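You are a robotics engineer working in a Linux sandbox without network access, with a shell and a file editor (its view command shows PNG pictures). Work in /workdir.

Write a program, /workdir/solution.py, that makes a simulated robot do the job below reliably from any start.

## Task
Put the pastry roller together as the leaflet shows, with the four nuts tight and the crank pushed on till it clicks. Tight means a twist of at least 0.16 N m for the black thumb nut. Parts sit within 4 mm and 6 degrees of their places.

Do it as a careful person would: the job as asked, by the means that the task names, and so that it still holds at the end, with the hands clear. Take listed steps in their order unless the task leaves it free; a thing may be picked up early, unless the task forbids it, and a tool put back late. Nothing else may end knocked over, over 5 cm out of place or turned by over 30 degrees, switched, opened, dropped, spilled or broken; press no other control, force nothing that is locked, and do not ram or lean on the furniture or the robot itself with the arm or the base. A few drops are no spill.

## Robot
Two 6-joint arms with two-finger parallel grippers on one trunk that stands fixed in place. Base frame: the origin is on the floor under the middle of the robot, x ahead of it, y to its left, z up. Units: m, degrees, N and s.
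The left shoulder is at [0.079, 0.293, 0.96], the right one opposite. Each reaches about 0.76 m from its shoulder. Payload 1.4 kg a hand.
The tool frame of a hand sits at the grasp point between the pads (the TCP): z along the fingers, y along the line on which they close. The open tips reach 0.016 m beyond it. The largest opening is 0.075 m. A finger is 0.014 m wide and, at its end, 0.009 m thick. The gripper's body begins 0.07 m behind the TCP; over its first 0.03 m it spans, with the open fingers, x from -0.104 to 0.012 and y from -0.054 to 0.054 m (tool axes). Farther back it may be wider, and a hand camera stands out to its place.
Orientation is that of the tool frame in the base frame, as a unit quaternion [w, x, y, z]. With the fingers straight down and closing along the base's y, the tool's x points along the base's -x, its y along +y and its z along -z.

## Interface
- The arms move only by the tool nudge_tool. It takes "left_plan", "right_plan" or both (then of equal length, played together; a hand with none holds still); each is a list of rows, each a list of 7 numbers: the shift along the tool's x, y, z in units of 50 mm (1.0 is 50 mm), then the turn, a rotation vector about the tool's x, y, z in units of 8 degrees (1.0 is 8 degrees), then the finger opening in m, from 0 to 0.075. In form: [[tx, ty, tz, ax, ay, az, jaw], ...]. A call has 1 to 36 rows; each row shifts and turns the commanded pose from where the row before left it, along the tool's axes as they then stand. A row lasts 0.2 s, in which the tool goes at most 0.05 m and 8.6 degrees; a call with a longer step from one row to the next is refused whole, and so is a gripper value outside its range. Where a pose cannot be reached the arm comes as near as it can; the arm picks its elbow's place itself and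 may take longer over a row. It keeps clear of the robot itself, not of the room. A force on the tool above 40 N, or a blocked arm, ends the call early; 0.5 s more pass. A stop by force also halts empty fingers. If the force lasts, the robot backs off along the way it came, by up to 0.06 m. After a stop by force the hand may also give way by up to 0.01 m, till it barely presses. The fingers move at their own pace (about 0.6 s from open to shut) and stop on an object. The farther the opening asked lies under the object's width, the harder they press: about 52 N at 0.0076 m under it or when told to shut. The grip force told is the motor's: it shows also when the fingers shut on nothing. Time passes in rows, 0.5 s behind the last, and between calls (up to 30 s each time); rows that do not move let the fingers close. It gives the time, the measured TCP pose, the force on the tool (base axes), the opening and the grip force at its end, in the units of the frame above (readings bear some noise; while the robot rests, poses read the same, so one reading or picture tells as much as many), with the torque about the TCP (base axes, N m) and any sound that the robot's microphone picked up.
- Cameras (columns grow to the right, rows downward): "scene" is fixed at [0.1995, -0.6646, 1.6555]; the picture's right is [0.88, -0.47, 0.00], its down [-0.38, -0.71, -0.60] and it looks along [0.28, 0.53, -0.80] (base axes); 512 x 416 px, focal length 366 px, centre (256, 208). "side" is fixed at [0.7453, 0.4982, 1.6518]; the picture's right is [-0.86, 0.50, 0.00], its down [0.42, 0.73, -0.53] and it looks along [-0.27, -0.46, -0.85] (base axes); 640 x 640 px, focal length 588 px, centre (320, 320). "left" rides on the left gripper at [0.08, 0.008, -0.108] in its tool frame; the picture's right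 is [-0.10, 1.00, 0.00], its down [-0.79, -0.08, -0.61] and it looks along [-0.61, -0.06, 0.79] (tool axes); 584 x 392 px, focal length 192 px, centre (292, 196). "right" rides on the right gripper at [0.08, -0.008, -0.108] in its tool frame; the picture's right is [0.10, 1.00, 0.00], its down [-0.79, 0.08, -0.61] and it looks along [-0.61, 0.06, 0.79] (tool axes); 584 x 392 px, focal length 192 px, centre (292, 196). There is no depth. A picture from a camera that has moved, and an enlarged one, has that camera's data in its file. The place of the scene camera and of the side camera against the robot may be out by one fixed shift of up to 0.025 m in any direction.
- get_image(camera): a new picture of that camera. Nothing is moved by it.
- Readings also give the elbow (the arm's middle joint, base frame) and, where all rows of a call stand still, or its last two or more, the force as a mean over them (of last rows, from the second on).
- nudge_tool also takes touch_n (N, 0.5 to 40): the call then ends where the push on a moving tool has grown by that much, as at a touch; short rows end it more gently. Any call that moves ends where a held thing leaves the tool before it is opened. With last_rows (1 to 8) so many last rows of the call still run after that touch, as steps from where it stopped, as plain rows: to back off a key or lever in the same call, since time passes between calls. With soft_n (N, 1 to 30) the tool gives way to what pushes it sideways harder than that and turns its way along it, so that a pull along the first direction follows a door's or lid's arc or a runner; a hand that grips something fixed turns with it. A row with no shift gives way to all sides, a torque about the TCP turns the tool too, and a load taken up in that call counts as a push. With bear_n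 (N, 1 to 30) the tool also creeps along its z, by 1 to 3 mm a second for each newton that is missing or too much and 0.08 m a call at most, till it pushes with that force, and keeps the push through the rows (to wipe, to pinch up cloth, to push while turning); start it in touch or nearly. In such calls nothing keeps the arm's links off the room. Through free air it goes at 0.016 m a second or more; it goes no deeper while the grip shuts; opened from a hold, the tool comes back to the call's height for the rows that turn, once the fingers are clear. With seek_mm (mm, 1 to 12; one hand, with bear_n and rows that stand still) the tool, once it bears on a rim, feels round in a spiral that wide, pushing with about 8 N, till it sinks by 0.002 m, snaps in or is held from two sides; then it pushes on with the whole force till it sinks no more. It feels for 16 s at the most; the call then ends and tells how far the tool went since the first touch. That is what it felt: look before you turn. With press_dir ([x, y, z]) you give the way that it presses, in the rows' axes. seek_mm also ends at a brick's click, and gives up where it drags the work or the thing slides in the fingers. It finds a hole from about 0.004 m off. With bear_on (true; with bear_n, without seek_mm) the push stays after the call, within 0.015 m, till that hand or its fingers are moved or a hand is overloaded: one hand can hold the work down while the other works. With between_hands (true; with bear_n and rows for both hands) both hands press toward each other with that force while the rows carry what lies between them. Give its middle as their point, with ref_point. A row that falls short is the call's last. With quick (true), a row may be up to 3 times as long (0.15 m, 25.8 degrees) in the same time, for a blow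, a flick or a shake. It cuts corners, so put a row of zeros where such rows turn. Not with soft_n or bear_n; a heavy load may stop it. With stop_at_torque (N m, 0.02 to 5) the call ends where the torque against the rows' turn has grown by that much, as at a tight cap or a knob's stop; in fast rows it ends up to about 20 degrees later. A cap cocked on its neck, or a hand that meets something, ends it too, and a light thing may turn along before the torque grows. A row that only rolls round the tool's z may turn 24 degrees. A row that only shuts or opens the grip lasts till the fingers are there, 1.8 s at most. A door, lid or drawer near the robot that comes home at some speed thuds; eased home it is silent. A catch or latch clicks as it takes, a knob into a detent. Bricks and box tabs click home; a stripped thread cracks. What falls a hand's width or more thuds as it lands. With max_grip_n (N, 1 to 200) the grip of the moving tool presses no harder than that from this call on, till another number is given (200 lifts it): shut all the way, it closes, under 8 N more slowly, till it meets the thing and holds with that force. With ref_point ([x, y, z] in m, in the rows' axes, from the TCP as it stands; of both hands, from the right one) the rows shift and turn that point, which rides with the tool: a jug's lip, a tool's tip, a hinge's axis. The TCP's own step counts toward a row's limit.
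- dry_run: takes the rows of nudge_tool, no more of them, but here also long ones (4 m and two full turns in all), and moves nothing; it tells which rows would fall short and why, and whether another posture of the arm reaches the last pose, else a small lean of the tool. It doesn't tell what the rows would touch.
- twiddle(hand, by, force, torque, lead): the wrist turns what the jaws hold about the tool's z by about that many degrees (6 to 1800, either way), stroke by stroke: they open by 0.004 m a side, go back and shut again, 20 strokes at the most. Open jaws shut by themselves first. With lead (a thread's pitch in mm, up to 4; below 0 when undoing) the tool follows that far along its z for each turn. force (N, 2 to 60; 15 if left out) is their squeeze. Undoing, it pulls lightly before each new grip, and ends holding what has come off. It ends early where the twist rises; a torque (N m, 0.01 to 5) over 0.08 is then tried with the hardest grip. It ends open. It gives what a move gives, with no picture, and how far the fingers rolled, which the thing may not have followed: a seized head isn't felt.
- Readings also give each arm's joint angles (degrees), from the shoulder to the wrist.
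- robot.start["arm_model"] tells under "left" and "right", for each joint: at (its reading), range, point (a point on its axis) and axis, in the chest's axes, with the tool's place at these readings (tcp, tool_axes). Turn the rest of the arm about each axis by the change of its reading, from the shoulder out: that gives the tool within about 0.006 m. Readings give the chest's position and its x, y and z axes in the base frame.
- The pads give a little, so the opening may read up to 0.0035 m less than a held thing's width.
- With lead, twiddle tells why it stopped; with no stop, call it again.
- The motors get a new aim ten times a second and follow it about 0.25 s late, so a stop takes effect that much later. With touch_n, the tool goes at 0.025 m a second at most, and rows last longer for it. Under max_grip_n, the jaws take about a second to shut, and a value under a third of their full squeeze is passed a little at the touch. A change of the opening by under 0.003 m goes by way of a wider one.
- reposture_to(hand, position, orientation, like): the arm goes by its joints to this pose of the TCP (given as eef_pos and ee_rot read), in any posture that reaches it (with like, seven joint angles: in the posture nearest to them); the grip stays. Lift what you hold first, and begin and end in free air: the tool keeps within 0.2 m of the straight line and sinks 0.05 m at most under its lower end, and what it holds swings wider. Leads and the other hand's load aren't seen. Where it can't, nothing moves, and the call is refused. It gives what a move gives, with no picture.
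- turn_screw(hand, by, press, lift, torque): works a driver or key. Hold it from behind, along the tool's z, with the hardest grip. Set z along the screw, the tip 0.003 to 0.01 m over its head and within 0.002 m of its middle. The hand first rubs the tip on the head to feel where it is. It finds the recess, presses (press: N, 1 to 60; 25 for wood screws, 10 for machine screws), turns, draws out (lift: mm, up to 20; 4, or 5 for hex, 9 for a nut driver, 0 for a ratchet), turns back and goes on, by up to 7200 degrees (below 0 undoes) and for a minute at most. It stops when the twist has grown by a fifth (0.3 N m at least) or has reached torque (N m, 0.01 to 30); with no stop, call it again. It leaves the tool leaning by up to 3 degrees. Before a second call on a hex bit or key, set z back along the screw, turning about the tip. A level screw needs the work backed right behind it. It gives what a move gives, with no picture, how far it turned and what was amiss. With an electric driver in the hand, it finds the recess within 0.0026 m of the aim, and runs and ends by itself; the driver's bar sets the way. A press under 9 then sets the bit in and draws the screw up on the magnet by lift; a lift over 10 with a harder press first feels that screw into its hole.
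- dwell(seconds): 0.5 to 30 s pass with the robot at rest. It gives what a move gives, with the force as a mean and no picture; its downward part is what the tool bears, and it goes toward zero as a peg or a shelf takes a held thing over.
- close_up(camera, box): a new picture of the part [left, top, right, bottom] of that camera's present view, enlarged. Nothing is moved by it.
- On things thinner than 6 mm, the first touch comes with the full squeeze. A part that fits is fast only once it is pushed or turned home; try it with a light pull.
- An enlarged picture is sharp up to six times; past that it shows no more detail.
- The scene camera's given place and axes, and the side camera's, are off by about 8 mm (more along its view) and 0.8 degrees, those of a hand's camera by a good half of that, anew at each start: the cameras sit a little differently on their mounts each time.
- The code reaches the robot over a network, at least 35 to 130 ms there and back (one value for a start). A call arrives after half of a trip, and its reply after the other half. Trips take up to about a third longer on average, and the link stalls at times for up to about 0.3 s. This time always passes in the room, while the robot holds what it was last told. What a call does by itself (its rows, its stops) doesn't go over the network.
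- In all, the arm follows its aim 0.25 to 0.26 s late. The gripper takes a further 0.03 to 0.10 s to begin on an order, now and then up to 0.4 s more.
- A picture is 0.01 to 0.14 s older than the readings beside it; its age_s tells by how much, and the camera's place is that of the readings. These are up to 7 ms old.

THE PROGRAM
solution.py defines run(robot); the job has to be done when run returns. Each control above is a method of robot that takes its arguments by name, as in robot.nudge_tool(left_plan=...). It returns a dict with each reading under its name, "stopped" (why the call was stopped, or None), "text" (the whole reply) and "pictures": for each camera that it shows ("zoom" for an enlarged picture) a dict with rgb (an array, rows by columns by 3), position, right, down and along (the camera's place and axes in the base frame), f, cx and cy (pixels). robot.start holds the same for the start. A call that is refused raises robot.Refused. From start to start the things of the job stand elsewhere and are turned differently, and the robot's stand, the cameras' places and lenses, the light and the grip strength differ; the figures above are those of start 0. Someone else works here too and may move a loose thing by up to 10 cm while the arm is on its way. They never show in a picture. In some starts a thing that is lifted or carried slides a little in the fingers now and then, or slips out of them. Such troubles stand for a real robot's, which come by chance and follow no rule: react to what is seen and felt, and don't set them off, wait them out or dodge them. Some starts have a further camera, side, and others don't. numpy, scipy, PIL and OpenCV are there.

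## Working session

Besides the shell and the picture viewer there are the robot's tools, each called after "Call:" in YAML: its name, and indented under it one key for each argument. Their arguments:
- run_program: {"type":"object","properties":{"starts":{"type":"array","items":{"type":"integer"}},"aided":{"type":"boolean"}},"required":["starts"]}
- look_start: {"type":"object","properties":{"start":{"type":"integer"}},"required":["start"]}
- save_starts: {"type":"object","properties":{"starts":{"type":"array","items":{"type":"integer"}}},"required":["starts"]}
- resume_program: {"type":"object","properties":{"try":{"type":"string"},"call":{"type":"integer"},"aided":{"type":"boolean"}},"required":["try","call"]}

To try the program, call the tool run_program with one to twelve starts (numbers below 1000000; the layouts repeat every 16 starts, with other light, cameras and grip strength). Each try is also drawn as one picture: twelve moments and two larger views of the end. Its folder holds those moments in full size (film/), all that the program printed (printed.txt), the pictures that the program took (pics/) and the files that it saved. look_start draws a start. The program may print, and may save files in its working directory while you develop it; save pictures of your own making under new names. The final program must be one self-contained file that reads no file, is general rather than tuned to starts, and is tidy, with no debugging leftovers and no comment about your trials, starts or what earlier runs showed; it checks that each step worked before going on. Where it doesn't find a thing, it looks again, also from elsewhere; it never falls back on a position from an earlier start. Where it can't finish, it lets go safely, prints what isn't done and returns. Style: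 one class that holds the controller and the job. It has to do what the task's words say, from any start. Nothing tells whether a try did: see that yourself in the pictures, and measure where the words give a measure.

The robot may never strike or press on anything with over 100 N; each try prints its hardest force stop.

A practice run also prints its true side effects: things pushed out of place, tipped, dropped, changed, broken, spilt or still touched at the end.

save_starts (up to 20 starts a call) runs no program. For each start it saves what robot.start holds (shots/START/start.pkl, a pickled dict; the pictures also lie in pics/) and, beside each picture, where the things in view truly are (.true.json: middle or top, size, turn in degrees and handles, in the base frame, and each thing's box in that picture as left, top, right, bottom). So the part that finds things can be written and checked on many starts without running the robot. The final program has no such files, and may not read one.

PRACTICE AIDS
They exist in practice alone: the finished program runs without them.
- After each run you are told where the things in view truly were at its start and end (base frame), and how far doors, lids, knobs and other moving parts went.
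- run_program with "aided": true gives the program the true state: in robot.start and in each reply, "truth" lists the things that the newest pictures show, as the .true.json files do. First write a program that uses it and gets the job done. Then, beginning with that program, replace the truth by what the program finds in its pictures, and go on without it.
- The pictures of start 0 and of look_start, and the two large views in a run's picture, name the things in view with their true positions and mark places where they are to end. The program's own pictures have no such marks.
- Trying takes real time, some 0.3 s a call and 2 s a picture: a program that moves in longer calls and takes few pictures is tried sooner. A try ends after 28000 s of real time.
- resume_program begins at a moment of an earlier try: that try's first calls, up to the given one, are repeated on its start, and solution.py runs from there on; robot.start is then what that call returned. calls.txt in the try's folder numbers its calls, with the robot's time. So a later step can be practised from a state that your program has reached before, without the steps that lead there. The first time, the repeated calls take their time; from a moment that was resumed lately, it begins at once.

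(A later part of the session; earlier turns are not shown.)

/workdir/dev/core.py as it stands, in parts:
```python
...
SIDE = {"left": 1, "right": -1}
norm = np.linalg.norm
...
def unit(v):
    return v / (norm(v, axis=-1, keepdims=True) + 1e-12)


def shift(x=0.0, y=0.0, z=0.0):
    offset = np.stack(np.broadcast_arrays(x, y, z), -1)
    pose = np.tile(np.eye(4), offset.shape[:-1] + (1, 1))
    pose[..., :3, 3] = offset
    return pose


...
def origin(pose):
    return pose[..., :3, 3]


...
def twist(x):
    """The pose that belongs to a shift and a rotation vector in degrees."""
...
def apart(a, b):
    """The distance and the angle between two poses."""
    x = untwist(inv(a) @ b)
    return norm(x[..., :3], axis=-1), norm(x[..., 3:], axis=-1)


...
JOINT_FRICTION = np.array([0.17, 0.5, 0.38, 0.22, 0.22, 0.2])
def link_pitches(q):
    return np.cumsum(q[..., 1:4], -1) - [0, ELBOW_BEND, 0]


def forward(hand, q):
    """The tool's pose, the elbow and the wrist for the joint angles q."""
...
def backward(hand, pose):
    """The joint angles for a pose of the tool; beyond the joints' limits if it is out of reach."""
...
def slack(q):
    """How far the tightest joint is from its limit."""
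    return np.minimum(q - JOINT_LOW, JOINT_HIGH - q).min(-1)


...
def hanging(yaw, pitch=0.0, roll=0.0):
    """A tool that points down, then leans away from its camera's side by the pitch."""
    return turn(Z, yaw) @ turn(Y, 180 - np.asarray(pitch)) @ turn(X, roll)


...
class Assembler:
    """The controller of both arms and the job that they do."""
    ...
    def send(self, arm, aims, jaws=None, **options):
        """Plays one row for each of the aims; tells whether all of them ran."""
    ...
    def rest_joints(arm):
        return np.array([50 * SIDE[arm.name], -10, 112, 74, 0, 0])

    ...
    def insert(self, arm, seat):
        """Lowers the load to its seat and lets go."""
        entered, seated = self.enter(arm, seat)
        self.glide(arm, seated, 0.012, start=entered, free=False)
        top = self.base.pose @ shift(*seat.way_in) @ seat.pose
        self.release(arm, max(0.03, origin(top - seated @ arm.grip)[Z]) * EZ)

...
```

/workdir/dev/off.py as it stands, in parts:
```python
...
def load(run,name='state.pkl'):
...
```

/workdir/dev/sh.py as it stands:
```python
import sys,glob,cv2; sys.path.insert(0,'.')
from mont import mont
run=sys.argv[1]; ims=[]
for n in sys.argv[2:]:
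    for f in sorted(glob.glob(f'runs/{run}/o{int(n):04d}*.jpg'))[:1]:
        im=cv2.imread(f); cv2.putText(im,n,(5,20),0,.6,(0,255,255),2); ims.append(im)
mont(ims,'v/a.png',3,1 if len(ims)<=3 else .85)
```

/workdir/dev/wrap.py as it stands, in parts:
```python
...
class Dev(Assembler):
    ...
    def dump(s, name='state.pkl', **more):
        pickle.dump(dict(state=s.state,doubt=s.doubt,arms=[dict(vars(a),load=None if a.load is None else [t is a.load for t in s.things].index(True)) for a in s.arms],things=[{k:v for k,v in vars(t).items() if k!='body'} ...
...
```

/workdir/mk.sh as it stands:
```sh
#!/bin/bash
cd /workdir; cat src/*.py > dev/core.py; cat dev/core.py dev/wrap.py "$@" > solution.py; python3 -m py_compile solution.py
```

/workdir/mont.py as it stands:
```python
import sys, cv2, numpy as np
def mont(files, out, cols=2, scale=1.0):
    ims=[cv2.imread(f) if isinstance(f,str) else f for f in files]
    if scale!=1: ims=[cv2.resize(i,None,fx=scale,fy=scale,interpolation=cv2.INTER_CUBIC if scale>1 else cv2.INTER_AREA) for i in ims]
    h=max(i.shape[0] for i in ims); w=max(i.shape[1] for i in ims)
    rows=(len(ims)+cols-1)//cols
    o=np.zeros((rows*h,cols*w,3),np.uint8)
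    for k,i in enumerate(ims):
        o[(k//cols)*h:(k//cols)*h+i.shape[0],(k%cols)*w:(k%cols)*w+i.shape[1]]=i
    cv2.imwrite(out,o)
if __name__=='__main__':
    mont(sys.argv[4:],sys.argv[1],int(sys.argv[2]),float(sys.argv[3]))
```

```bash
cd /workdir && dev/L 038_start40 668 740; echo; dev/L 038_start47 145 200 "inspect|base "; echo; dev/L 038_start47 388 470 "inspect|base |search|STEP|REFIND"; python3 dev/sh.py 038_start40 $(ls runs/038_start40 | grep -E "^o06[67]" | cut -c2-5 | sed 's/^0*//' | tail -3)
```

```text
[670 1434] base right pic 670 score 0.58 share 0.56 innov [-0.4 0.6 -0.4 0.3 0.1 -0.2] -> [365.29 -265.75 741.66 87.29] 
[670 1434] SEATED nut [-0.5 1.1 1.3 -0.5 -0.3 0. ] merits [0.55 0.58]
[670 1434] DUMP 14
[670 1434] STEP 14 pan
[673 1442] sight pan pic 673 merit 0.61 score 0.61 share 0.95 moved [-3.3 0.4 -0.3 0.6 -0. 0.1] 
[673 1442] PICK pan right cost 4.8 skew 0 gap 23 tool [573.6 -331.6 767.8 -84.8 172.1] grip [1.2 25.5 24.9]
[675 1446] settle 0 [-0.8 -1.1 -0.1 0. -0.1 -0.1] -> [-0.8 -1.1 -0.1 0. -0.1 -0.1]
[676 1447] shut 1.4
[678 1449] EMPTY pan pic 673 merit 0.61 score 0.61 share 0.95 gap 1.4 moved [-3.1 3.3 46.1 -0.9 -0.5 0.1] FAILED
[678 1449] SETBACK the pan does not sit in the hand as it should
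[685 1461] search pan 3 [760.1 -438. 771.4 8.3 77.5] 0.42
[711 1504] search pan 15 [676.5 -577.8 815.3 -18. 94.8] 0.35
[737 1552] search pan 27 [289.9 479.5 733.1 0.4 11. ] 0.35
[737 1552] REFIND pan [597.7 -329.7 783.4 95.4 0.4] -> [764.2 -441.6 769.4 8.9 78.8] 
[737 1552] STEP 14 pan
[737 1552] DRAG pan
[737 1552] SETBACK the pan is out of reach
[737 1552] STEP 14 pan
[737 1552] DRAG pan
[737 1552] SETBACK the pan is out of reach
[737 1552] STEP 14 pan
[737 1552] DRAG pan
[737 1552] SETBACK the pan is out of reach
[737 1552] STEP 14 pan
[737 1552] DRAG pan
[737 1552] SETBACK the pan is out of reach
[737 1552] STEP 14 pan
[737 1552] DRAG pan
[739 1586] END cpu 172 mem 785

[147 249] search lower bearing 3 [651.4 91.9 731.8 7.6 2.5] 0.69
[147 249] REFIND lower bearing [630.3 97.6 732.1 176.7 1.6] -> [650.4 91.8 731.3 7.8 2.1] 
[150 257] sight lower bearing pic 150 merit 0.73 score 0.73 share 1.00 moved [-2.5 -1.8 0.9 -0.2 1. -0.5] 
[150 257] sight cap pic 150 merit 0.00 score 0.00 share 0.00 moved [0. 0. 1.5 0. -0. 0. ] FAILED
[150 257] PICK lower bearing left cost 26.7 skew 45 gap 71 tool [645.1 79.1 754.7 141.4 142.1] grip [0. -8.5 22.6]
[151 261] glide True off [-2.1 2.1 -8.9 0.1 0.8 0. ] F [3.4, -1.2, 0.5]
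[152 262] glide True off [1.6 -2.5 9.1 0. -0.6 -0. ] F [-0.3, 0.4, 1.0]
[154 264] glide True off [-1.5 2.1 -12.1 0.3 0.8 -0.1] F [-1.9, 0.3, 0.2]
[154 264] SETBACK the fingers did not close on the lower bearing
[160 275] search lower bearing 3 [651.2 94.8 731.1 7.9 2.2] 0.68
[160 275] REFIND lower bearing [648.1 89.7 732. 7.3 1.2] -> [650.4 93.3 731.8 7.8 2.2] 
[160 275] STEP 3 lower bearing
[163 284] sight lower bearing pic 163 merit 0.73 score 0.73 share 1.00 moved [-0.6 0.8 0.6 -0.7 0.9 -0.1] 
[163 284] sight cap pic 163 merit 0.00 score 0.00 share 0.00 moved [0. 0. 1.5 0. -0. 0. ] FAILED
[163 284] PICK lower bearing left cost 26.7 skew 45 gap 71 tool [646.7 83.3 755.1 141.7 142.2] grip [0. -8.5 22.6]
[165 288] settle 0 [-0.8 0.2 -1. 0.2 -0.4 -0. ] -> [-0.8 0.2 -1. 0.2 -0.4 -0. ]
[166 289] shut 21.7
[167 291] glide True off [-10.9 4.8 -19.9 0.4 3.5 -0.2] F [1.4, -0.6, -2.9]
[170 297] release lower bearing [-66.7 -173.1 -2.3 -99.8 0.3]
[173 300] sight lower bearing pic 173 merit 0.76 score 0.76 share 1.00 moved [3.6 -0.5 -1.8 -0.2 -0.2 0.3] 
[177 311] sight lower bearing pic 177 merit 0.29 score 0.37 share 1.00 moved [-6.6 -6.9 2. 0. -0. 0.6] FAILED
[177 311] SETBACK the lower bearing is not where it was
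[183 318] search lower bearing 3 [530.9 -89.4 735.3 75.4 1.1] 0.68
[183 318] REFIND lower bearing [476.4 -71.6 735.3 75.3 0.3] -> [531.6 -91.1 732.4 74.8 2.5] 
[183 318] STEP 3 lower bearing
[186 324] sight lower bearing pic 186 merit 0.79 score 0.79 share 1.00 moved [-0.7 2.4 3.5 0.2 -2.4 0.6] 
[186 324] sight cap pic 186 merit 0.68 score 0.68 share 0.73 moved [-1.4 -3.1 -2.6 -0.3 0.9 0.2] 
[186 324] PICK lower bearing right cost 5.7 skew 0 gap 42 tool [526.4 -90.4 760. 165.3 163.9] grip [0. 2.3 24.2]
[187 326] glide True off [-5.8 -1.1 -9.3 0.6 1.3 -0.3] F [2.9, 1.5, -0.7]
[188 327] glide True off [4.8 -0.6 10.6 -0.6 -1.1 0.2] F [-1.1, -1.4, 1.5]
[190 329] glide True off [-1. 0.6 -5.4 0.3 0.5 -0.2] F [-3.2, -1.4, 0.4]
[190 329] SETBACK the fingers did not close on the lower bearing
[196 336] search lower bearing 3 [532.1 -91.1 735.3 74.9 0.9] 0.69
[196 336] REFIND lower bearing [529.1 -91. 735.9 75.4 1.1] -> [529.4 -92.3 738.6 75.2 0.6] 
[196 336] STEP 3 lower bearing
[199 342] sight lower bearing pic 199 merit 0.81 score 0.81 share 1.00 moved [1.1 1.1 -2.6 -0.9 -0.6 0.1] 
[199 342] sight cap pic 199 merit 0.69 score 0.69 share 0.74 moved [-0.2 -0.1 -0.2 -0.1 0. -0.2] 
[199 342] PICK lower bearing right cost 5.4 skew 0 gap 42 tool [525.9 -90.3 760.1 165.3 163.8] grip [0. 2.3 24.2]

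[389 600] SEATED cap [0.9 0. -0.4 0.4 0.2 -0.1] merits [0.78 0.68 0.56 0.58]
[389 600] DUMP 9
[392 612] sight cap pic 392 merit 0.73 score 0.73 share 1.00 moved [-4.4 5.9 7.6 0.8 -0.5 1.4] 
[392 612] PICK cap right cost 16.7 skew 8 gap 43 tool [555.2 43.2 775. 95.3 161.5] grip [-0. -2.3 27.7]
[393 614] glide True off [-4.9 -4.3 -13.9 1.4 -1. 0.7] F [4.2, 2.0, -0.7]
[394 615] glide True off [5.4 3.6 13.5 -1.5 0.8 -0.6] F [0.0, 0.1, 0.3]
[396 617] glide True off [-1.8 0. -8.8 0.7 -0.2 -0.1] F [-0.7, 0.9, -0.8]
[396 617] SETBACK the fingers did not close on the cap
[407 644] sight cap pic 407 merit 0.86 score 0.86 share 1.00 moved [3.9 2.1 5.8 1.7 0.6 0.8] 
[407 644] PICK cap right cost 16.3 skew 0 gap 34 tool [558.3 13.6 772.3 93.1 157.4] grip [-0. -31.4 27.3]
[409 647] glide True off [-4.7 -3.3 -10.1 0.8 -0.7 0.6] F [1.2, -0.4, -1.2]
[410 648] glide True off [6.9 3.3 12.8 -1.4 0.8 -0.5] F [3.4, 1.9, 1.6]
[412 650] glide True off [-5.3 -1.5 -8.6 1.3 -0.6 0.2] F [1.0, 1.1, -1.1]
[412 650] SETBACK the fingers did not close on the cap
[423 678] sight cap pic 423 merit 0.85 score 0.85 share 1.00 moved [-5.8 -0.3 4.3 -0.6 0.1 0.1] 
[423 678] PICK cap right cost 16.3 skew 0 gap 34 tool [558.5 13.3 773.5 93.2 156.5] grip [0. 31.4 27.3]
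[425 681] glide True off [-2.5 -2.7 -5.7 0.6 -0.7 0.5] F [-2.6, -0.5, -0.3]
[426 682] glide True off [3.3 -0.5 10.2 -1. 0.6 -0.6] F [2.2, 0.8, 0.7]
[428 684] SETBACK the fingers did not close on the cap
[439 712] sight cap pic 439 merit 0.80 score 0.80 share 1.00 moved [5.4 -0.3 3.9 2.5 -0.3 0.5] 
[439 712] PICK cap right cost 16.0 skew 8 gap 43 tool [556.4 42.4 770.8 94.4 164.8] grip [-0. -1.2 24.4]
[440 714] glide True off [-1. -1.2 -4.9 0.7 -0.3 -0.2] F [4.3, 2.4, -1.1]
[441 715] glide True off [1.6 0.1 6.6 -0.4 0.3 0. ] F [-5.0, -3.8, 0.3]
[443 717] SETBACK the fingers did not close on the cap
[454 745] sight cap pic 454 merit 0.78 score 0.78 share 1.00 moved [4.4 -1.1 2.5 -0.5 1. -0. ] 
[454 745] PICK cap right cost 17.8 skew 8 gap 43 tool [556.4 27.8 772.2 94.2 163. ] grip [-0. -16.3 27.7]
[455 747] glide True off [-4.8 -6.9 -11.1 1.6 -0.9 0.7] F [0.2, -0.2, -0.7]
[456 748] glide True off [5.2 3.9 11.9 -1.6 0.8 -0.4] F [2.5, 1.2, 0.0]
[458 750] glide True off [-0.6 -1.4 -7.6 0.3 -0.2 0.1] F [-3.1, -0.4, -0.9]
[458 750] SETBACK the fingers did not close on the cap
[469 778] sight cap pic 469 merit 0.81 score 0.81 share 1.00 moved [4.6 2.4 5.7 3.2 -0.3 0.8] 
[469 778] PICK cap right cost 16.4 skew 8 gap 43 tool [555.7 43.7 771.1 94.3 164.9] grip [-0. -1.2 24.4]
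[470 780] glide True off [-0.9 -1.6 -5.7 0.7 -0.5 0. ] F [6.4, 2.0, -1.5]
```

View /workdir/v/a.png

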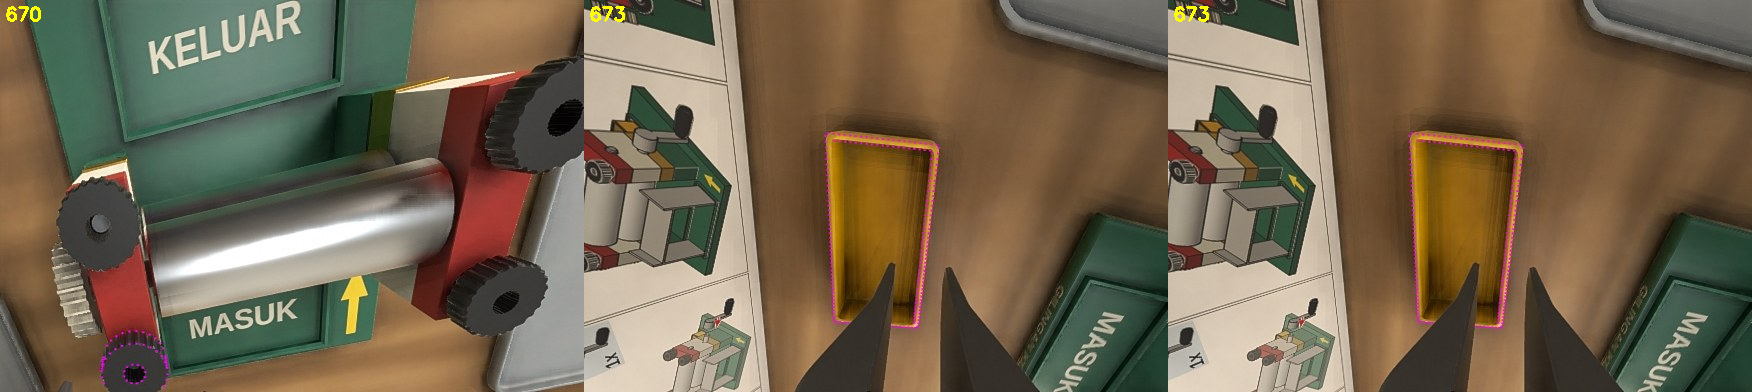

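```bash
cd /workdir && grep -h "shut" runs/03[28]*/log.txt | awk '{print $NF}' | sort -n | uniq -c | head -8; cat > dev/j1.py <<'EOF'
def run(robot):
    a=Assembler(robot); rng=np.random.default_rng(int(abs(a.arms[0].q[1])*10)); a.level=None
    for arm in a.arms:
        R=[]; h=arm.name; sd=SIDE[h]
        def go(aims,tag):
            ok=a.send(arm,np.array(aims)); r=a.reply
            R.append(dict(tag=tag,aims=np.array(aims),q=arm.q,ok=ok,t=r['t'],F=r[h+'_contact_force'])); return ok
        def line(goal,pace,tail=()):
            d,an=apart(forward(h,arm.aim)[0],forward(h,goal)[0]); n=max(1,int(np.ceil(max(d/pace,an/min(6,400*pace)))))
            s=np.cumsum(np.r_[np.ones(n),tail]); return arm.aim+np.outer(s/s[-1],goal-arm.aim)
        go([arm.aim]*2,'still')
        for k in range(16):
            for _ in range(9999):
                T=shift(rng.uniform(.26,.66),sd*rng.uniform(.1,.62),rng.uniform(.91,.94))@hanging(rng.uniform(-80,80),rng.uniform(-20,45),rng.uniform(-25,25))
                q=backward(h,T)
                if slack(q)>6 and q[2]>36 and (k%2 or q[2]<60):
                    P=line(q,.03,(.6,.3)); F=forward(h,P)[0]
                    if F[:,2,3].min()>.895 and (F[:,1,3]*sd).min()>.08: break
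            if not go(P,'long'): break
            for m in range(7):
                v=unit(rng.normal(size=3))*rng.choice([.003,.008,.015]); g=backward(h,shift(*v)@T)
                if slack(g)<3: continue
                go(line(g,*[(.015,()),(.015,(.5,.25))][m%2]),'short%d'%(m%2))
        pickle.dump(R,open('j_%s.pkl'%h,'wb'))
        a.send(arm,line(a.rest_joints(arm),.03))
EOF
./mk.sh dev/j1.py
```

```text
      6 0.0
      1 0.1
      1 1.4
      1 1.6
      1 1.8
      1 19.0
      4 19.1
      7 19.2
```

Call:
run_program:
  starts: [47,36,5]

```text
start 47: the program ran to its end; ended at 346 s after 260 calls; force stops 0; side effects: none; picture: runs/040_start47/film.png
truly, at the start (base frame, m): pastry roller base middle [0.4, -0.237, 0.812], turned 175.0 degrees; riser block middle [0.318, 0.3, 0.76], turned 167.0 degrees; riser block middle [0.485, 0.024, 0.764], turned 110.0 degrees; lower bearing middle [0.517, 0.154, 0.754], turned 70.0 degrees; lower bearing middle [0.699, 0.072, 0.75], turned 177.0 degrees; middle bearing middle [0.64, 0.222, 0.76], turned -147.0 degrees; middle bearing middle [0.537, 0.21, 0.764], turned -90.0 degrees; bearing cap middle [0.607, -0.122, 0.75], turned 3.0 degrees; bearing cap middle [0.563, 0.044, 0.754], turned 2.0 degrees; long drive roller middle [0.343, -0.514, 0.767], turned 179.0 degrees; short top roller middle [0.418, -0.505, 0.767], turned 179.0 degrees; feed table middle [0.547, -0.447, 0.791], turned 128.0 degrees; flour pan middle [0.651, -0.242, 0.753], turned -61.0 degrees; black thumb nut middle [0.395, -0.073, 0.749], turned -33.0 degrees; black thumb nut middle [0.33, 0.05, 0.753], turned -93.0 degrees; black thumb nut middle [0.335, 0.136, 0.753], turned -95.0 degrees
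truly, at the end (base frame, m): pastry roller base middle [0.4, -0.237, 0.812], turned 175.0 degrees; riser block middle [0.318, 0.3, 0.76], turned 167.0 degrees; riser block middle [0.485, 0.024, 0.764], turned 110.0 degrees; lower bearing middle [0.517, 0.154, 0.754], turned 70.0 degrees; lower bearing middle [0.699, 0.072, 0.75], turned 177.0 degrees; middle bearing middle [0.64, 0.222, 0.76], turned -147.0 degrees; middle bearing middle [0.537, 0.21, 0.764], turned -90.0 degrees; bearing cap middle [0.607, -0.122, 0.75], turned 3.0 degrees; bearing cap middle [0.563, 0.044, 0.754], turned 2.0 degrees; long drive roller middle [0.343, -0.514, 0.767], turned 179.0 degrees; short top roller middle [0.418, -0.505, 0.767], turned 179.0 degrees; feed table middle [0.547, -0.447, 0.791], turned 128.0 degrees; flour pan middle [0.651, -0.242, 0.753], turned -61.0 degrees; black thumb nut middle [0.395, -0.073, 0.749], turned -33.0 degrees; black thumb nut middle [0.33, 0.05, 0.753], turned -93.0 degrees; black thumb nut middle [0.335, 0.136, 0.753], turned -95.0 degrees

start 36: the program ran to its end; ended at 343 s after 258 calls; force stops 0; side effects: none; picture: runs/040_start36/film.png
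truly, at the start (base frame, m): pastry roller base middle [0.404, -0.11, 0.812], turned -92.0 degrees; riser block middle [0.497, 0.315, 0.764], turned -85.0 degrees; riser block middle [0.44, 0.125, 0.764], turned -90.0 degrees; lower bearing middle [0.378, 0.027, 0.75], turned 79.0 degrees; lower bearing middle [0.416, 0.245, 0.754], turned -94.0 degrees; middle bearing middle [0.552, 0.245, 0.764], turned -90.0 degrees; middle bearing middle [0.29, 0.424, 0.76], turned -157.0 degrees; bearing cap middle [0.668, 0.08, 0.75], turned 11.0 degrees; bearing cap middle [0.522, 0.179, 0.754], turned -10.0 degrees; long drive roller middle [0.336, -0.417, 0.767], turned 180.0 degrees; short top roller middle [0.411, -0.408, 0.767], turned 180.0 degrees; feed table middle [0.606, -0.049, 0.787], turned -77.0 degrees; flour pan middle [0.543, -0.367, 0.757], turned 43.0 degrees; black thumb nut middle [0.593, 0.393, 0.749], turned -167.0 degrees; black thumb nut middle [0.388, 0.204, 0.753], turned 6.0 degrees; black thumb nut middle [0.392, 0.301, 0.753], turned -128.0 degrees
truly, at the end (base frame, m): pastry roller base middle [0.404, -0.11, 0.812], turned -92.0 degrees; riser block middle [0.497, 0.315, 0.764], turned -85.0 degrees; riser block middle [0.44, 0.125, 0.764], turned -90.0 degrees; lower bearing middle [0.378, 0.027, 0.75], turned 79.0 degrees; lower bearing middle [0.416, 0.245, 0.754], turned -94.0 degrees; middle bearing middle [0.552, 0.245, 0.764], turned -90.0 degrees; middle bearing middle [0.29, 0.424, 0.76], turned -157.0 degrees; bearing cap middle [0.668, 0.08, 0.75], turned 11.0 degrees; bearing cap middle [0.522, 0.179, 0.754], turned -10.0 degrees; long drive roller middle [0.336, -0.417, 0.767], turned 180.0 degrees; short top roller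 middle [0.411, -0.408, 0.767], turned 180.0 degrees; feed table middle [0.606, -0.049, 0.787], turned -77.0 degrees; flour pan middle [0.543, -0.367, 0.757], turned 43.0 degrees; black thumb nut middle [0.593, 0.393, 0.749], turned -167.0 degrees; black thumb nut middle [0.388, 0.204, 0.753], turned 6.0 degrees; black thumb nut middle [0.392, 0.301, 0.753], turned -128.0 degrees

start 5: the program ran to its end; ended at 341 s after 260 calls; force stops 0; side effects: none; picture: runs/040_start5/film.png
truly, at the start (base frame, m): pastry roller base middle [0.438, -0.162, 0.812], turned -91.0 degrees; riser block middle [0.479, 0.245, 0.764], turned -90.0 degrees; riser block middle [0.682, 0.016, 0.76], turned 171.0 degrees; lower bearing middle [0.611, -0.037, 0.75], turned -144.0 degrees; lower bearing middle [0.44, 0.195, 0.754], turned -90.0 degrees; middle bearing middle [0.377, 0.365, 0.76], turned 6.0 degrees; middle bearing middle [0.48, 0.372, 0.76], turned -72.0 degrees; bearing cap middle [0.43, 0.117, 0.754], turned 126.0 degrees; bearing cap middle [0.526, 0.097, 0.754], turned 108.0 degrees; long drive roller middle [0.346, -0.472, 0.767], turned -177.0 degrees; short top roller middle [0.421, -0.459, 0.767], turned -177.0 degrees; feed table middle [0.582, -0.397, 0.791], turned -87.0 degrees; flour pan middle [0.636, -0.185, 0.753], turned 70.0 degrees; black thumb nut middle [0.62, 0.333, 0.749], turned -75.0 degrees; black thumb nut middle [0.285, -0.045, 0.749], turned 89.0 degrees; black thumb nut middle [0.573, 0.218, 0.753], turned -129.0 degrees
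truly, at the end (base frame, m): pastry roller base middle [0.438, -0.162, 0.812], turned -91.0 degrees; riser block middle [0.479, 0.245, 0.764], turned -90.0 degrees; riser block middle [0.682, 0.016, 0.76], turned 171.0 degrees; lower bearing middle [0.611, -0.037, 0.75], turned -144.0 degrees; lower bearing middle [0.44, 0.195, 0.754], turned -90.0 degrees; middle bearing middle [0.377, 0.365, 0.76], turned 6.0 degrees; middle bearing middle [0.48, 0.372, 0.76], turned -72.0 degrees; bearing cap middle [0.43, 0.117, 0.754], turned 126.0 degrees; bearing cap middle [0.526, 0.097, 0.754], turned 108.0 degrees; long drive roller middle [0.346, -0.472, 0.767], turned -177.0 degrees; short top roller middle [0.421, -0.459, 0.767], turned -177.0 degrees; feed table middle [0.582, -0.397, 0.791], turned -87.0 degrees; flour pan middle [0.636, -0.185, 0.753], turned 70.0 degrees; black thumb nut middle [0.62, 0.333, 0.749], turned -75.0 degrees; black thumb nut middle [0.285, -0.045, 0.749], turned 89.0 degrees; black thumb nut middle [0.573, 0.218, 0.753], turned -129.0 degrees
```

```bash
cd /workdir && cat > dev/j3.py <<'EOF'
import pickle,sys,numpy as np
sys.path.insert(0,'dev')
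from core import *
from scipy.optimize import least_squares
np.set_printoptions(linewidth=200,suppress=True,precision=2)
for f in sys.argv[1:]:
    R=pickle.load(open(f,'rb')); h='left' if 'left' in f else 'right'
    A=np.concatenate([r['aims'] for r in R]); ends=np.cumsum([len(r['aims']) for r in R])-1
    Q=np.array([r['q'] for r in R]); tags=np.array([r['tag'] for r in R])
    T=forward(h,A)[0]
    pit=np.radians(link_pitches(A)); S=np.sin(pit)
    lev=np.stack([0*A[:,0],S@[.6,.35,.08],S[:,1:]@[.8,.2],S[:,2],np.sin(np.radians(A[:,4])),0*A[:,0]],1)
    def model(p):
        true=backward(h,twist(p[:6]*[1e-3,1e-3,1e-3,1,1,1])@T@twist(p[24:30]*[1e-3,1e-3,1e-3,1,1,1]))
        F=p[6:12]+p[12:18]*np.abs(lev); c=true+p[18:24]*lev
        q=Q[0].copy(); out=np.zeros_like(A)
        for k in range(len(A)):
            q=np.clip(q,c[k]-np.abs(F[k]),c[k]+np.abs(F[k])); out[k]=q
        return out[ends]
    p0=np.r_[np.zeros(6),JOINT_FRICTION,np.zeros(18)]
    w=np.r_[.1*np.ones(6),np.zeros(6),.3*np.ones(12),.1*np.ones(6)]
    r=least_squares(lambda p:np.r_[(model(p)-Q).ravel(),w*p],p0,loss='soft_l1',f_scale=.15,max_nfev=25); p=r.x
    E=Q-model(p); X=origin(forward(h,Q)[0]-forward(h,model(p))[0])*1e3
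    print(f[5:],'off',p[:3],'\n  F0',p[6:12],'F1',p[13:17],'sag',p[19:23],'\n  rms',np.sqrt((E**2).mean(0)),'mm',np.sqrt((X**2).mean(0)),'max',norm(X,axis=1).max().round(1),'lev',lev.min(0)[1:4],lev.max(0)[1:4])
EOF
OMP_NUM_THREADS=1 python3 dev/j3.py runs/039_start*/j.pkl runs/040*/j_*.pkl
```

```text
039_start32/j.pkl off [-3.16 -0.92  0.08] 
  F0 [0.18 0.18 0.17 0.27 0.4  0.32] F1 [0.94 0.4  0.25 0.25] sag [ 0.06 -0.11  0.3   0.04] 
  rms [0.1  0.2  0.24 0.18 0.09 0.15] mm [0.72 0.69 1.03] max 3.7 lev [ 0.25  0.73 -0.22] [0.75 0.88 0.4 ]
039_start40/j.pkl off [-3.25  1.2  -0.22] 
  F0 [0.22 0.21 0.34 0.35 0.24 0.26] F1 [ 0.87  0.09 -0.12  0.28] sag [-0.01 -0.08  0.55 -0.22] 
  rms [0.14 0.21 0.36 0.24 0.11 0.17] mm [0.99 0.81 1.29] max 4.4 lev [ 0.25  0.73 -0.22] [0.75 0.88 0.4 ]
040_start36/j_left.pkl off [-1.33  0.81 -1.15] 
  F0 [ 0.2  -0.2  -0.87  0.22  0.23  0.4 ] F1 [1.3  1.55 0.14 0.26] sag [ 0.03  0.13 -0.06 -0.19] 
  rms [0.11 0.25 0.42 0.28 0.11 0.14] mm [0.87 0.78 1.27] max 4.7 lev [ 0.27  0.71 -0.32] [0.88 0.91 0.61]
040_start36/j_right.pkl off [-0.7   2.78  1.57] 
  F0 [0.18 0.09 1.02 0.27 0.32 0.32] F1 [ 0.98 -0.58  0.32  0.33] sag [ 0.11  0.09  0.04 -0.25] 
  rms [0.12 0.29 0.61 0.35 0.11 0.15] mm [1.13 1.03 2.24] max 11.4 lev [ 0.28  0.74 -0.18] [0.93 0.92 0.71]
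040_start47/j_left.pkl off [-0.93  0.54  1.25] 
  F0 [0.22 0.36 0.1  0.2  0.4  0.3 ] F1 [0.56 0.37 0.21 0.14] sag [ 0.2  -0.16  0.34 -0.15] 
  rms [0.12 0.21 0.3  0.2  0.12 0.17] mm [0.86 0.86 1.23] max 4.2 lev [ 0.21  0.77 -0.1 ] [0.88 0.92 0.73]
040_start47/j_right.pkl off [-0.94  0.1   0.56] 
  F0 [0.2  0.21 1.44 0.32 0.29 0.28] F1 [ 0.76 -1.1  -0.03  0.22] sag [ 0.13 -0.12  0.54 -0.15] 
  rms [0.1  0.26 0.43 0.32 0.1  0.11] mm [0.86 0.77 1.66] max 5.6 lev [0.28 0.8  0.  ] [0.89 0.93 0.63]
040_start5/j_left.pkl off [-2.28  0.82  0.82] 
  F0 [0.2  0.16 0.56 0.25 0.11 0.29] F1 [0.95 0.01 0.45 0.91] sag [-0.01  0.02  0.03  0.26] 
  rms [0.16 0.32 0.53 0.31 0.13 0.19] mm [1.27 1.04 1.42] max 6.8 lev [ 0.06  0.75 -0.17] [0.9  0.94 0.71]
040_start5/j_right.pkl off [ 0.38 -1.2   0.59] 
  F0 [0.19 0.17 0.17 0.32 0.33 0.3 ] F1 [0.87 0.35 0.06 0.02] sag [-0.04  0.26  0.07 -0.03] 
  rms [0.16 0.23 0.37 0.24 0.14 0.16] mm [1.01 1.25 1.25] max 5.5 lev [ 0.36  0.75 -0.14] [0.89 0.9  0.61]
```

```bash
cd /workdir && dev/L 038_start47 895 955 "inspect|base |search|STEP|REFIND|glide|settle|shut"; cat dev/p1.py | head -30; cat dev/off.py | head -30
```

```text
[897 1810] SEATED feed table [-0.2 0.1 -0.8 -0.2 -0.2 0.4] merits [0.61 0.6 0.37 0.34 0.3 0.24 0.28 0.3 ]
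[897 1810] DUMP 16
[900 1819] sight crank pic 900 merit 0.51 score 0.51 share 0.93 moved [-0.5 -5.6 3.1 -0.4 1.1 0.5] 
[900 1819] PICK crank right cost 17.2 skew 0 gap 40 tool [490.5 -564.9 771.5 179.7 160.1] grip [10. -3.4 13.3]
[907 1830] release crank [-127.8 200.2 16.5 49.9 2.2]
[910 1833] sight crank pic 910 merit 0.65 score 0.66 share 0.93 moved [-0.6 -1.5 1. -0.6 0.3 0.1] 
[913 1838] sight crank pic 913 merit 0.57 score 0.57 share 0.83 moved [1.9 0.6 -0.4 -0.6 0.5 -0.1] 
[913 1838] PICK crank right cost 16.8 skew 0 gap 40 tool [496. -457.2 772.3 134.9 175.6] grip [10. -1.2 13.9]
[920 1847] release crank [-129. 202.1 22.8 49.7 1.5]
[923 1849] sight crank pic 923 merit 0.58 score 0.58 share 0.85 moved [-2.7 1.5 2.3 -1.8 0.4 -0.6] 
[926 1854] sight crank pic 926 merit 0.56 score 0.56 share 0.90 moved [0.2 -0. -1. -0.4 -0.1 -0.3] 
[926 1854] PICK crank right cost 16.7 skew 0 gap 40 tool [500.5 -456.2 773.1 134.1 176.6] grip [10. -1.2 13.9]
[934 1864] release crank [-130. 202.3 21.6 49.9 1.5]
[937 1867] sight crank pic 937 merit 0.61 score 0.61 share 0.86 moved [-0.2 2.3 1.4 -1.3 -0.1 0.7] 
[940 1871] sight crank pic 940 merit 0.56 score 0.56 share 0.90 moved [-1.1 -1.1 -0.7 -0.4 0.2 0.3] 
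[940 1871] PICK crank right cost 16.8 skew 0 gap 40 tool [499.6 -456.9 772.5 136. 176.2] grip [10. -1.2 13.9]
[948 1881] release crank [-132.7 203.4 23.8 50. 1.4]
[951 1884] sight crank pic 951 merit 0.60 score 0.60 share 0.84 moved [-2.5 3.8 1.6 -1.4 0.2 0.5] 
[951 1884] SETBACK the crank cannot be brought to its place
[954 1888] sight crank pic 954 merit 0.61 score 0.61 share 0.91 moved [2.1 0.8 -0.6 -0. 0.2 -0.4] 
[954 1888] PICK crank right cost 16.9 skew 0 gap 40 tool [501.2 -459.9 772.6 135.1 175.9] grip [10. -1.2 13.9]
from off import *
def surveyed(run):
    d=pickle.load(open(f'runs/{run}/state.pkl','rb')); s=Assembler(Fake()); s.state,s.doubt=d['state'],d['doubt']
    s.things=[thing_at(t['kind'],t['pose']) for t in pickle.load(open(f'runs/{run}/things.pkl','rb'))]; s.base=s.things[0]
    for t in sorted([t for t in s.things if t.kind=='short roller'],key=lambda t:t.pose[0,3])[:1]: t.kind='long roller'; t.body=SHAPES[t.kind]
    level=np.zeros(MAP_SIZE,np.uint8); corners=np.concatenate([act(t.pose,t.body.corners) for t in s.things])[:,1::-1]
    s.level=cv2.fillConvexPoly(level,cv2.convexHull(np.round((corners-MAP_CORNER[::-1])/CELL).astype(np.int32)),1)>0
    return s
def simulate(s,name,first=0):
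    out=[]; t00=time.time()
    for k,st in enumerate(LEAFLET):
        places=s.places_of(st); txt=st.kind[:4]+':'; things=s.loose(st.kind)
        if not things: out.append(txt+'NONE'); continue
        thing=things[0]
        for _ in range(4*(k>=first)):
            p=s.plan_fetch(things,places)
            if not np.isfinite(p.cost): txt+=' NOPLAN'+str([list(map(int,P6(t.pose)[[0,1,3]])) for t in things]); break
            a=p.arm; a.load,a.grip,a.width=p.thing,p.grip,p.width; things=[p.thing]; thing=p.thing
            txt+=' %s%.0f/s%.0f/t%.0f/w%.0f'%(a.name[0].upper(),p.cost,p.skew,np.degrees(np.arccos(-p.tool[2,2])),p.width*1e3)
            G=s.plan_place(a,places)
            if G is not None:
                txt+=' t%.0f'%(np.degrees(np.arccos(-(G@inv(a.grip))[2,2])))
                if st.kind=='nut':
                    txt+=' %d'%(3*len(s.stroke(a,thing,shift(z=.008)@st.pose,a.grip[None])[0])); a.load=None
                    grips=inv(shift(z=12.5*MM)@hanging(0,np.array([0,10,-10,20,-20,30,-30]))@shift(z=-PAD))
                    for b in s.arms: ps,g=s.stroke(b,thing,st.pose,grips); txt+=' %s%d@%.0f'%(b.name[0],3*len(ps),np.degrees(np.arccos(-g[2,2])))
                a.load=None; break
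            S=s.stands(p.thing,places,s.relief(floor=-1)); G=s.plan_place(a,S); a.load=None
            if G is None: txt+=' NOSTAND'; break
            p.thing.pose=G
import sys,pickle,glob,time; sys.path[:0]=['dev','.']
from core import *
import core
from mont import mont
np.set_printoptions(linewidth=200,suppress=True,precision=2)
def S6(x): return np.round(np.r_[x[:3]*1e3, x[3:]], 1)
def P6(T): return np.round(np.r_[T[:3,3]*1e3, np.degrees(np.arctan2(T[1,0],T[0,0])), np.degrees(np.arccos(np.clip(T[2,2],-1,1)))], 1)
class Fake:
    def __init__(s): s.start=pickle.load(open('shots/0/start.pkl','rb'))
def load(run,name='state.pkl'):
    d=pickle.load(open(f'runs/{run}/{name}','rb')); s=Assembler(Fake()); s.state,s.doubt=d['state'],d['doubt']
    s.things=[Record(**{'home':t['seat'] is not None,'misses':0,'astray':False,'missing':False,**t},body=SHAPES[t['kind']]) for t in d['things']]
    for t in s.things:
        if t.seat is not None: t.seat=min([x for x in LEAFLET if x.kind==t.kind],key=lambda x:norm(origin(x.pose-t.seat))).pose
    if s.things: s.base=s.things[0]
    s.arms=[Record(**a) for a in d['arms']]
    for a in s.arms: a.load=None if a.load is None else s.things[a.load]
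    for a in s.arms:
        if not hasattr(a,'f'): a.f=[x['f'] for x in d['shots'] if x['arm']==a.name][0]; a.size=(584,392)
    s.far=d.get('far',.62); s.level=d.get('level')
    s.d=d; s.run=run; return s
def surveyed(run):
    s=load(run); s.things=[Record(**t,body=SHAPES[t['kind']]) for t in pickle.load(open(f'runs/{run}/things.pkl','rb'))]; s.base=s.things[0]; s.surveyed=True
    for t in sorted([t for t in s.things if t.kind=='short roller'],key=lambda t:t.pose[0,3])[:1]: t.kind='long roller'; t.body=SHAPES[t.kind]
    s.map_level_ground([pic(s,n) for n in s.d['survey']]); return s
def pic(s,n,asis=False):
    sh=[x for x in s.d['shots'] if x['n']==n][0]; fs=sorted([f for f in glob.glob(f'runs/{s.run}/pics/*.png') if '/000_' not in f],key=lambda f:int(f.split('/')[-1].split('_')[0])); fs=fs[-len(open(f'runs/{s.run}/shots.txt').readlines()):] if glob.glob(f'runs/{s.run}/shots.txt') else fs; rgb=cv2.imread(fs[[x['n'] for x in s.d['shots']].index(n)])[:,:,::-1].copy()
    arm=[a for a in s.arms if a.name==sh['arm']][0]
    p=Record(arm=arm,q=sh['q'],gap=sh['gap'],rgb=rgb,f=sh['f'],white=arm.white,centre=sh['centre'],colours=None,smooth=cv2.GaussianBlur(rgb.astype(np.float32),(0,0),.7),truth=sh['truth'],n=n)
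    s.register(p)
```

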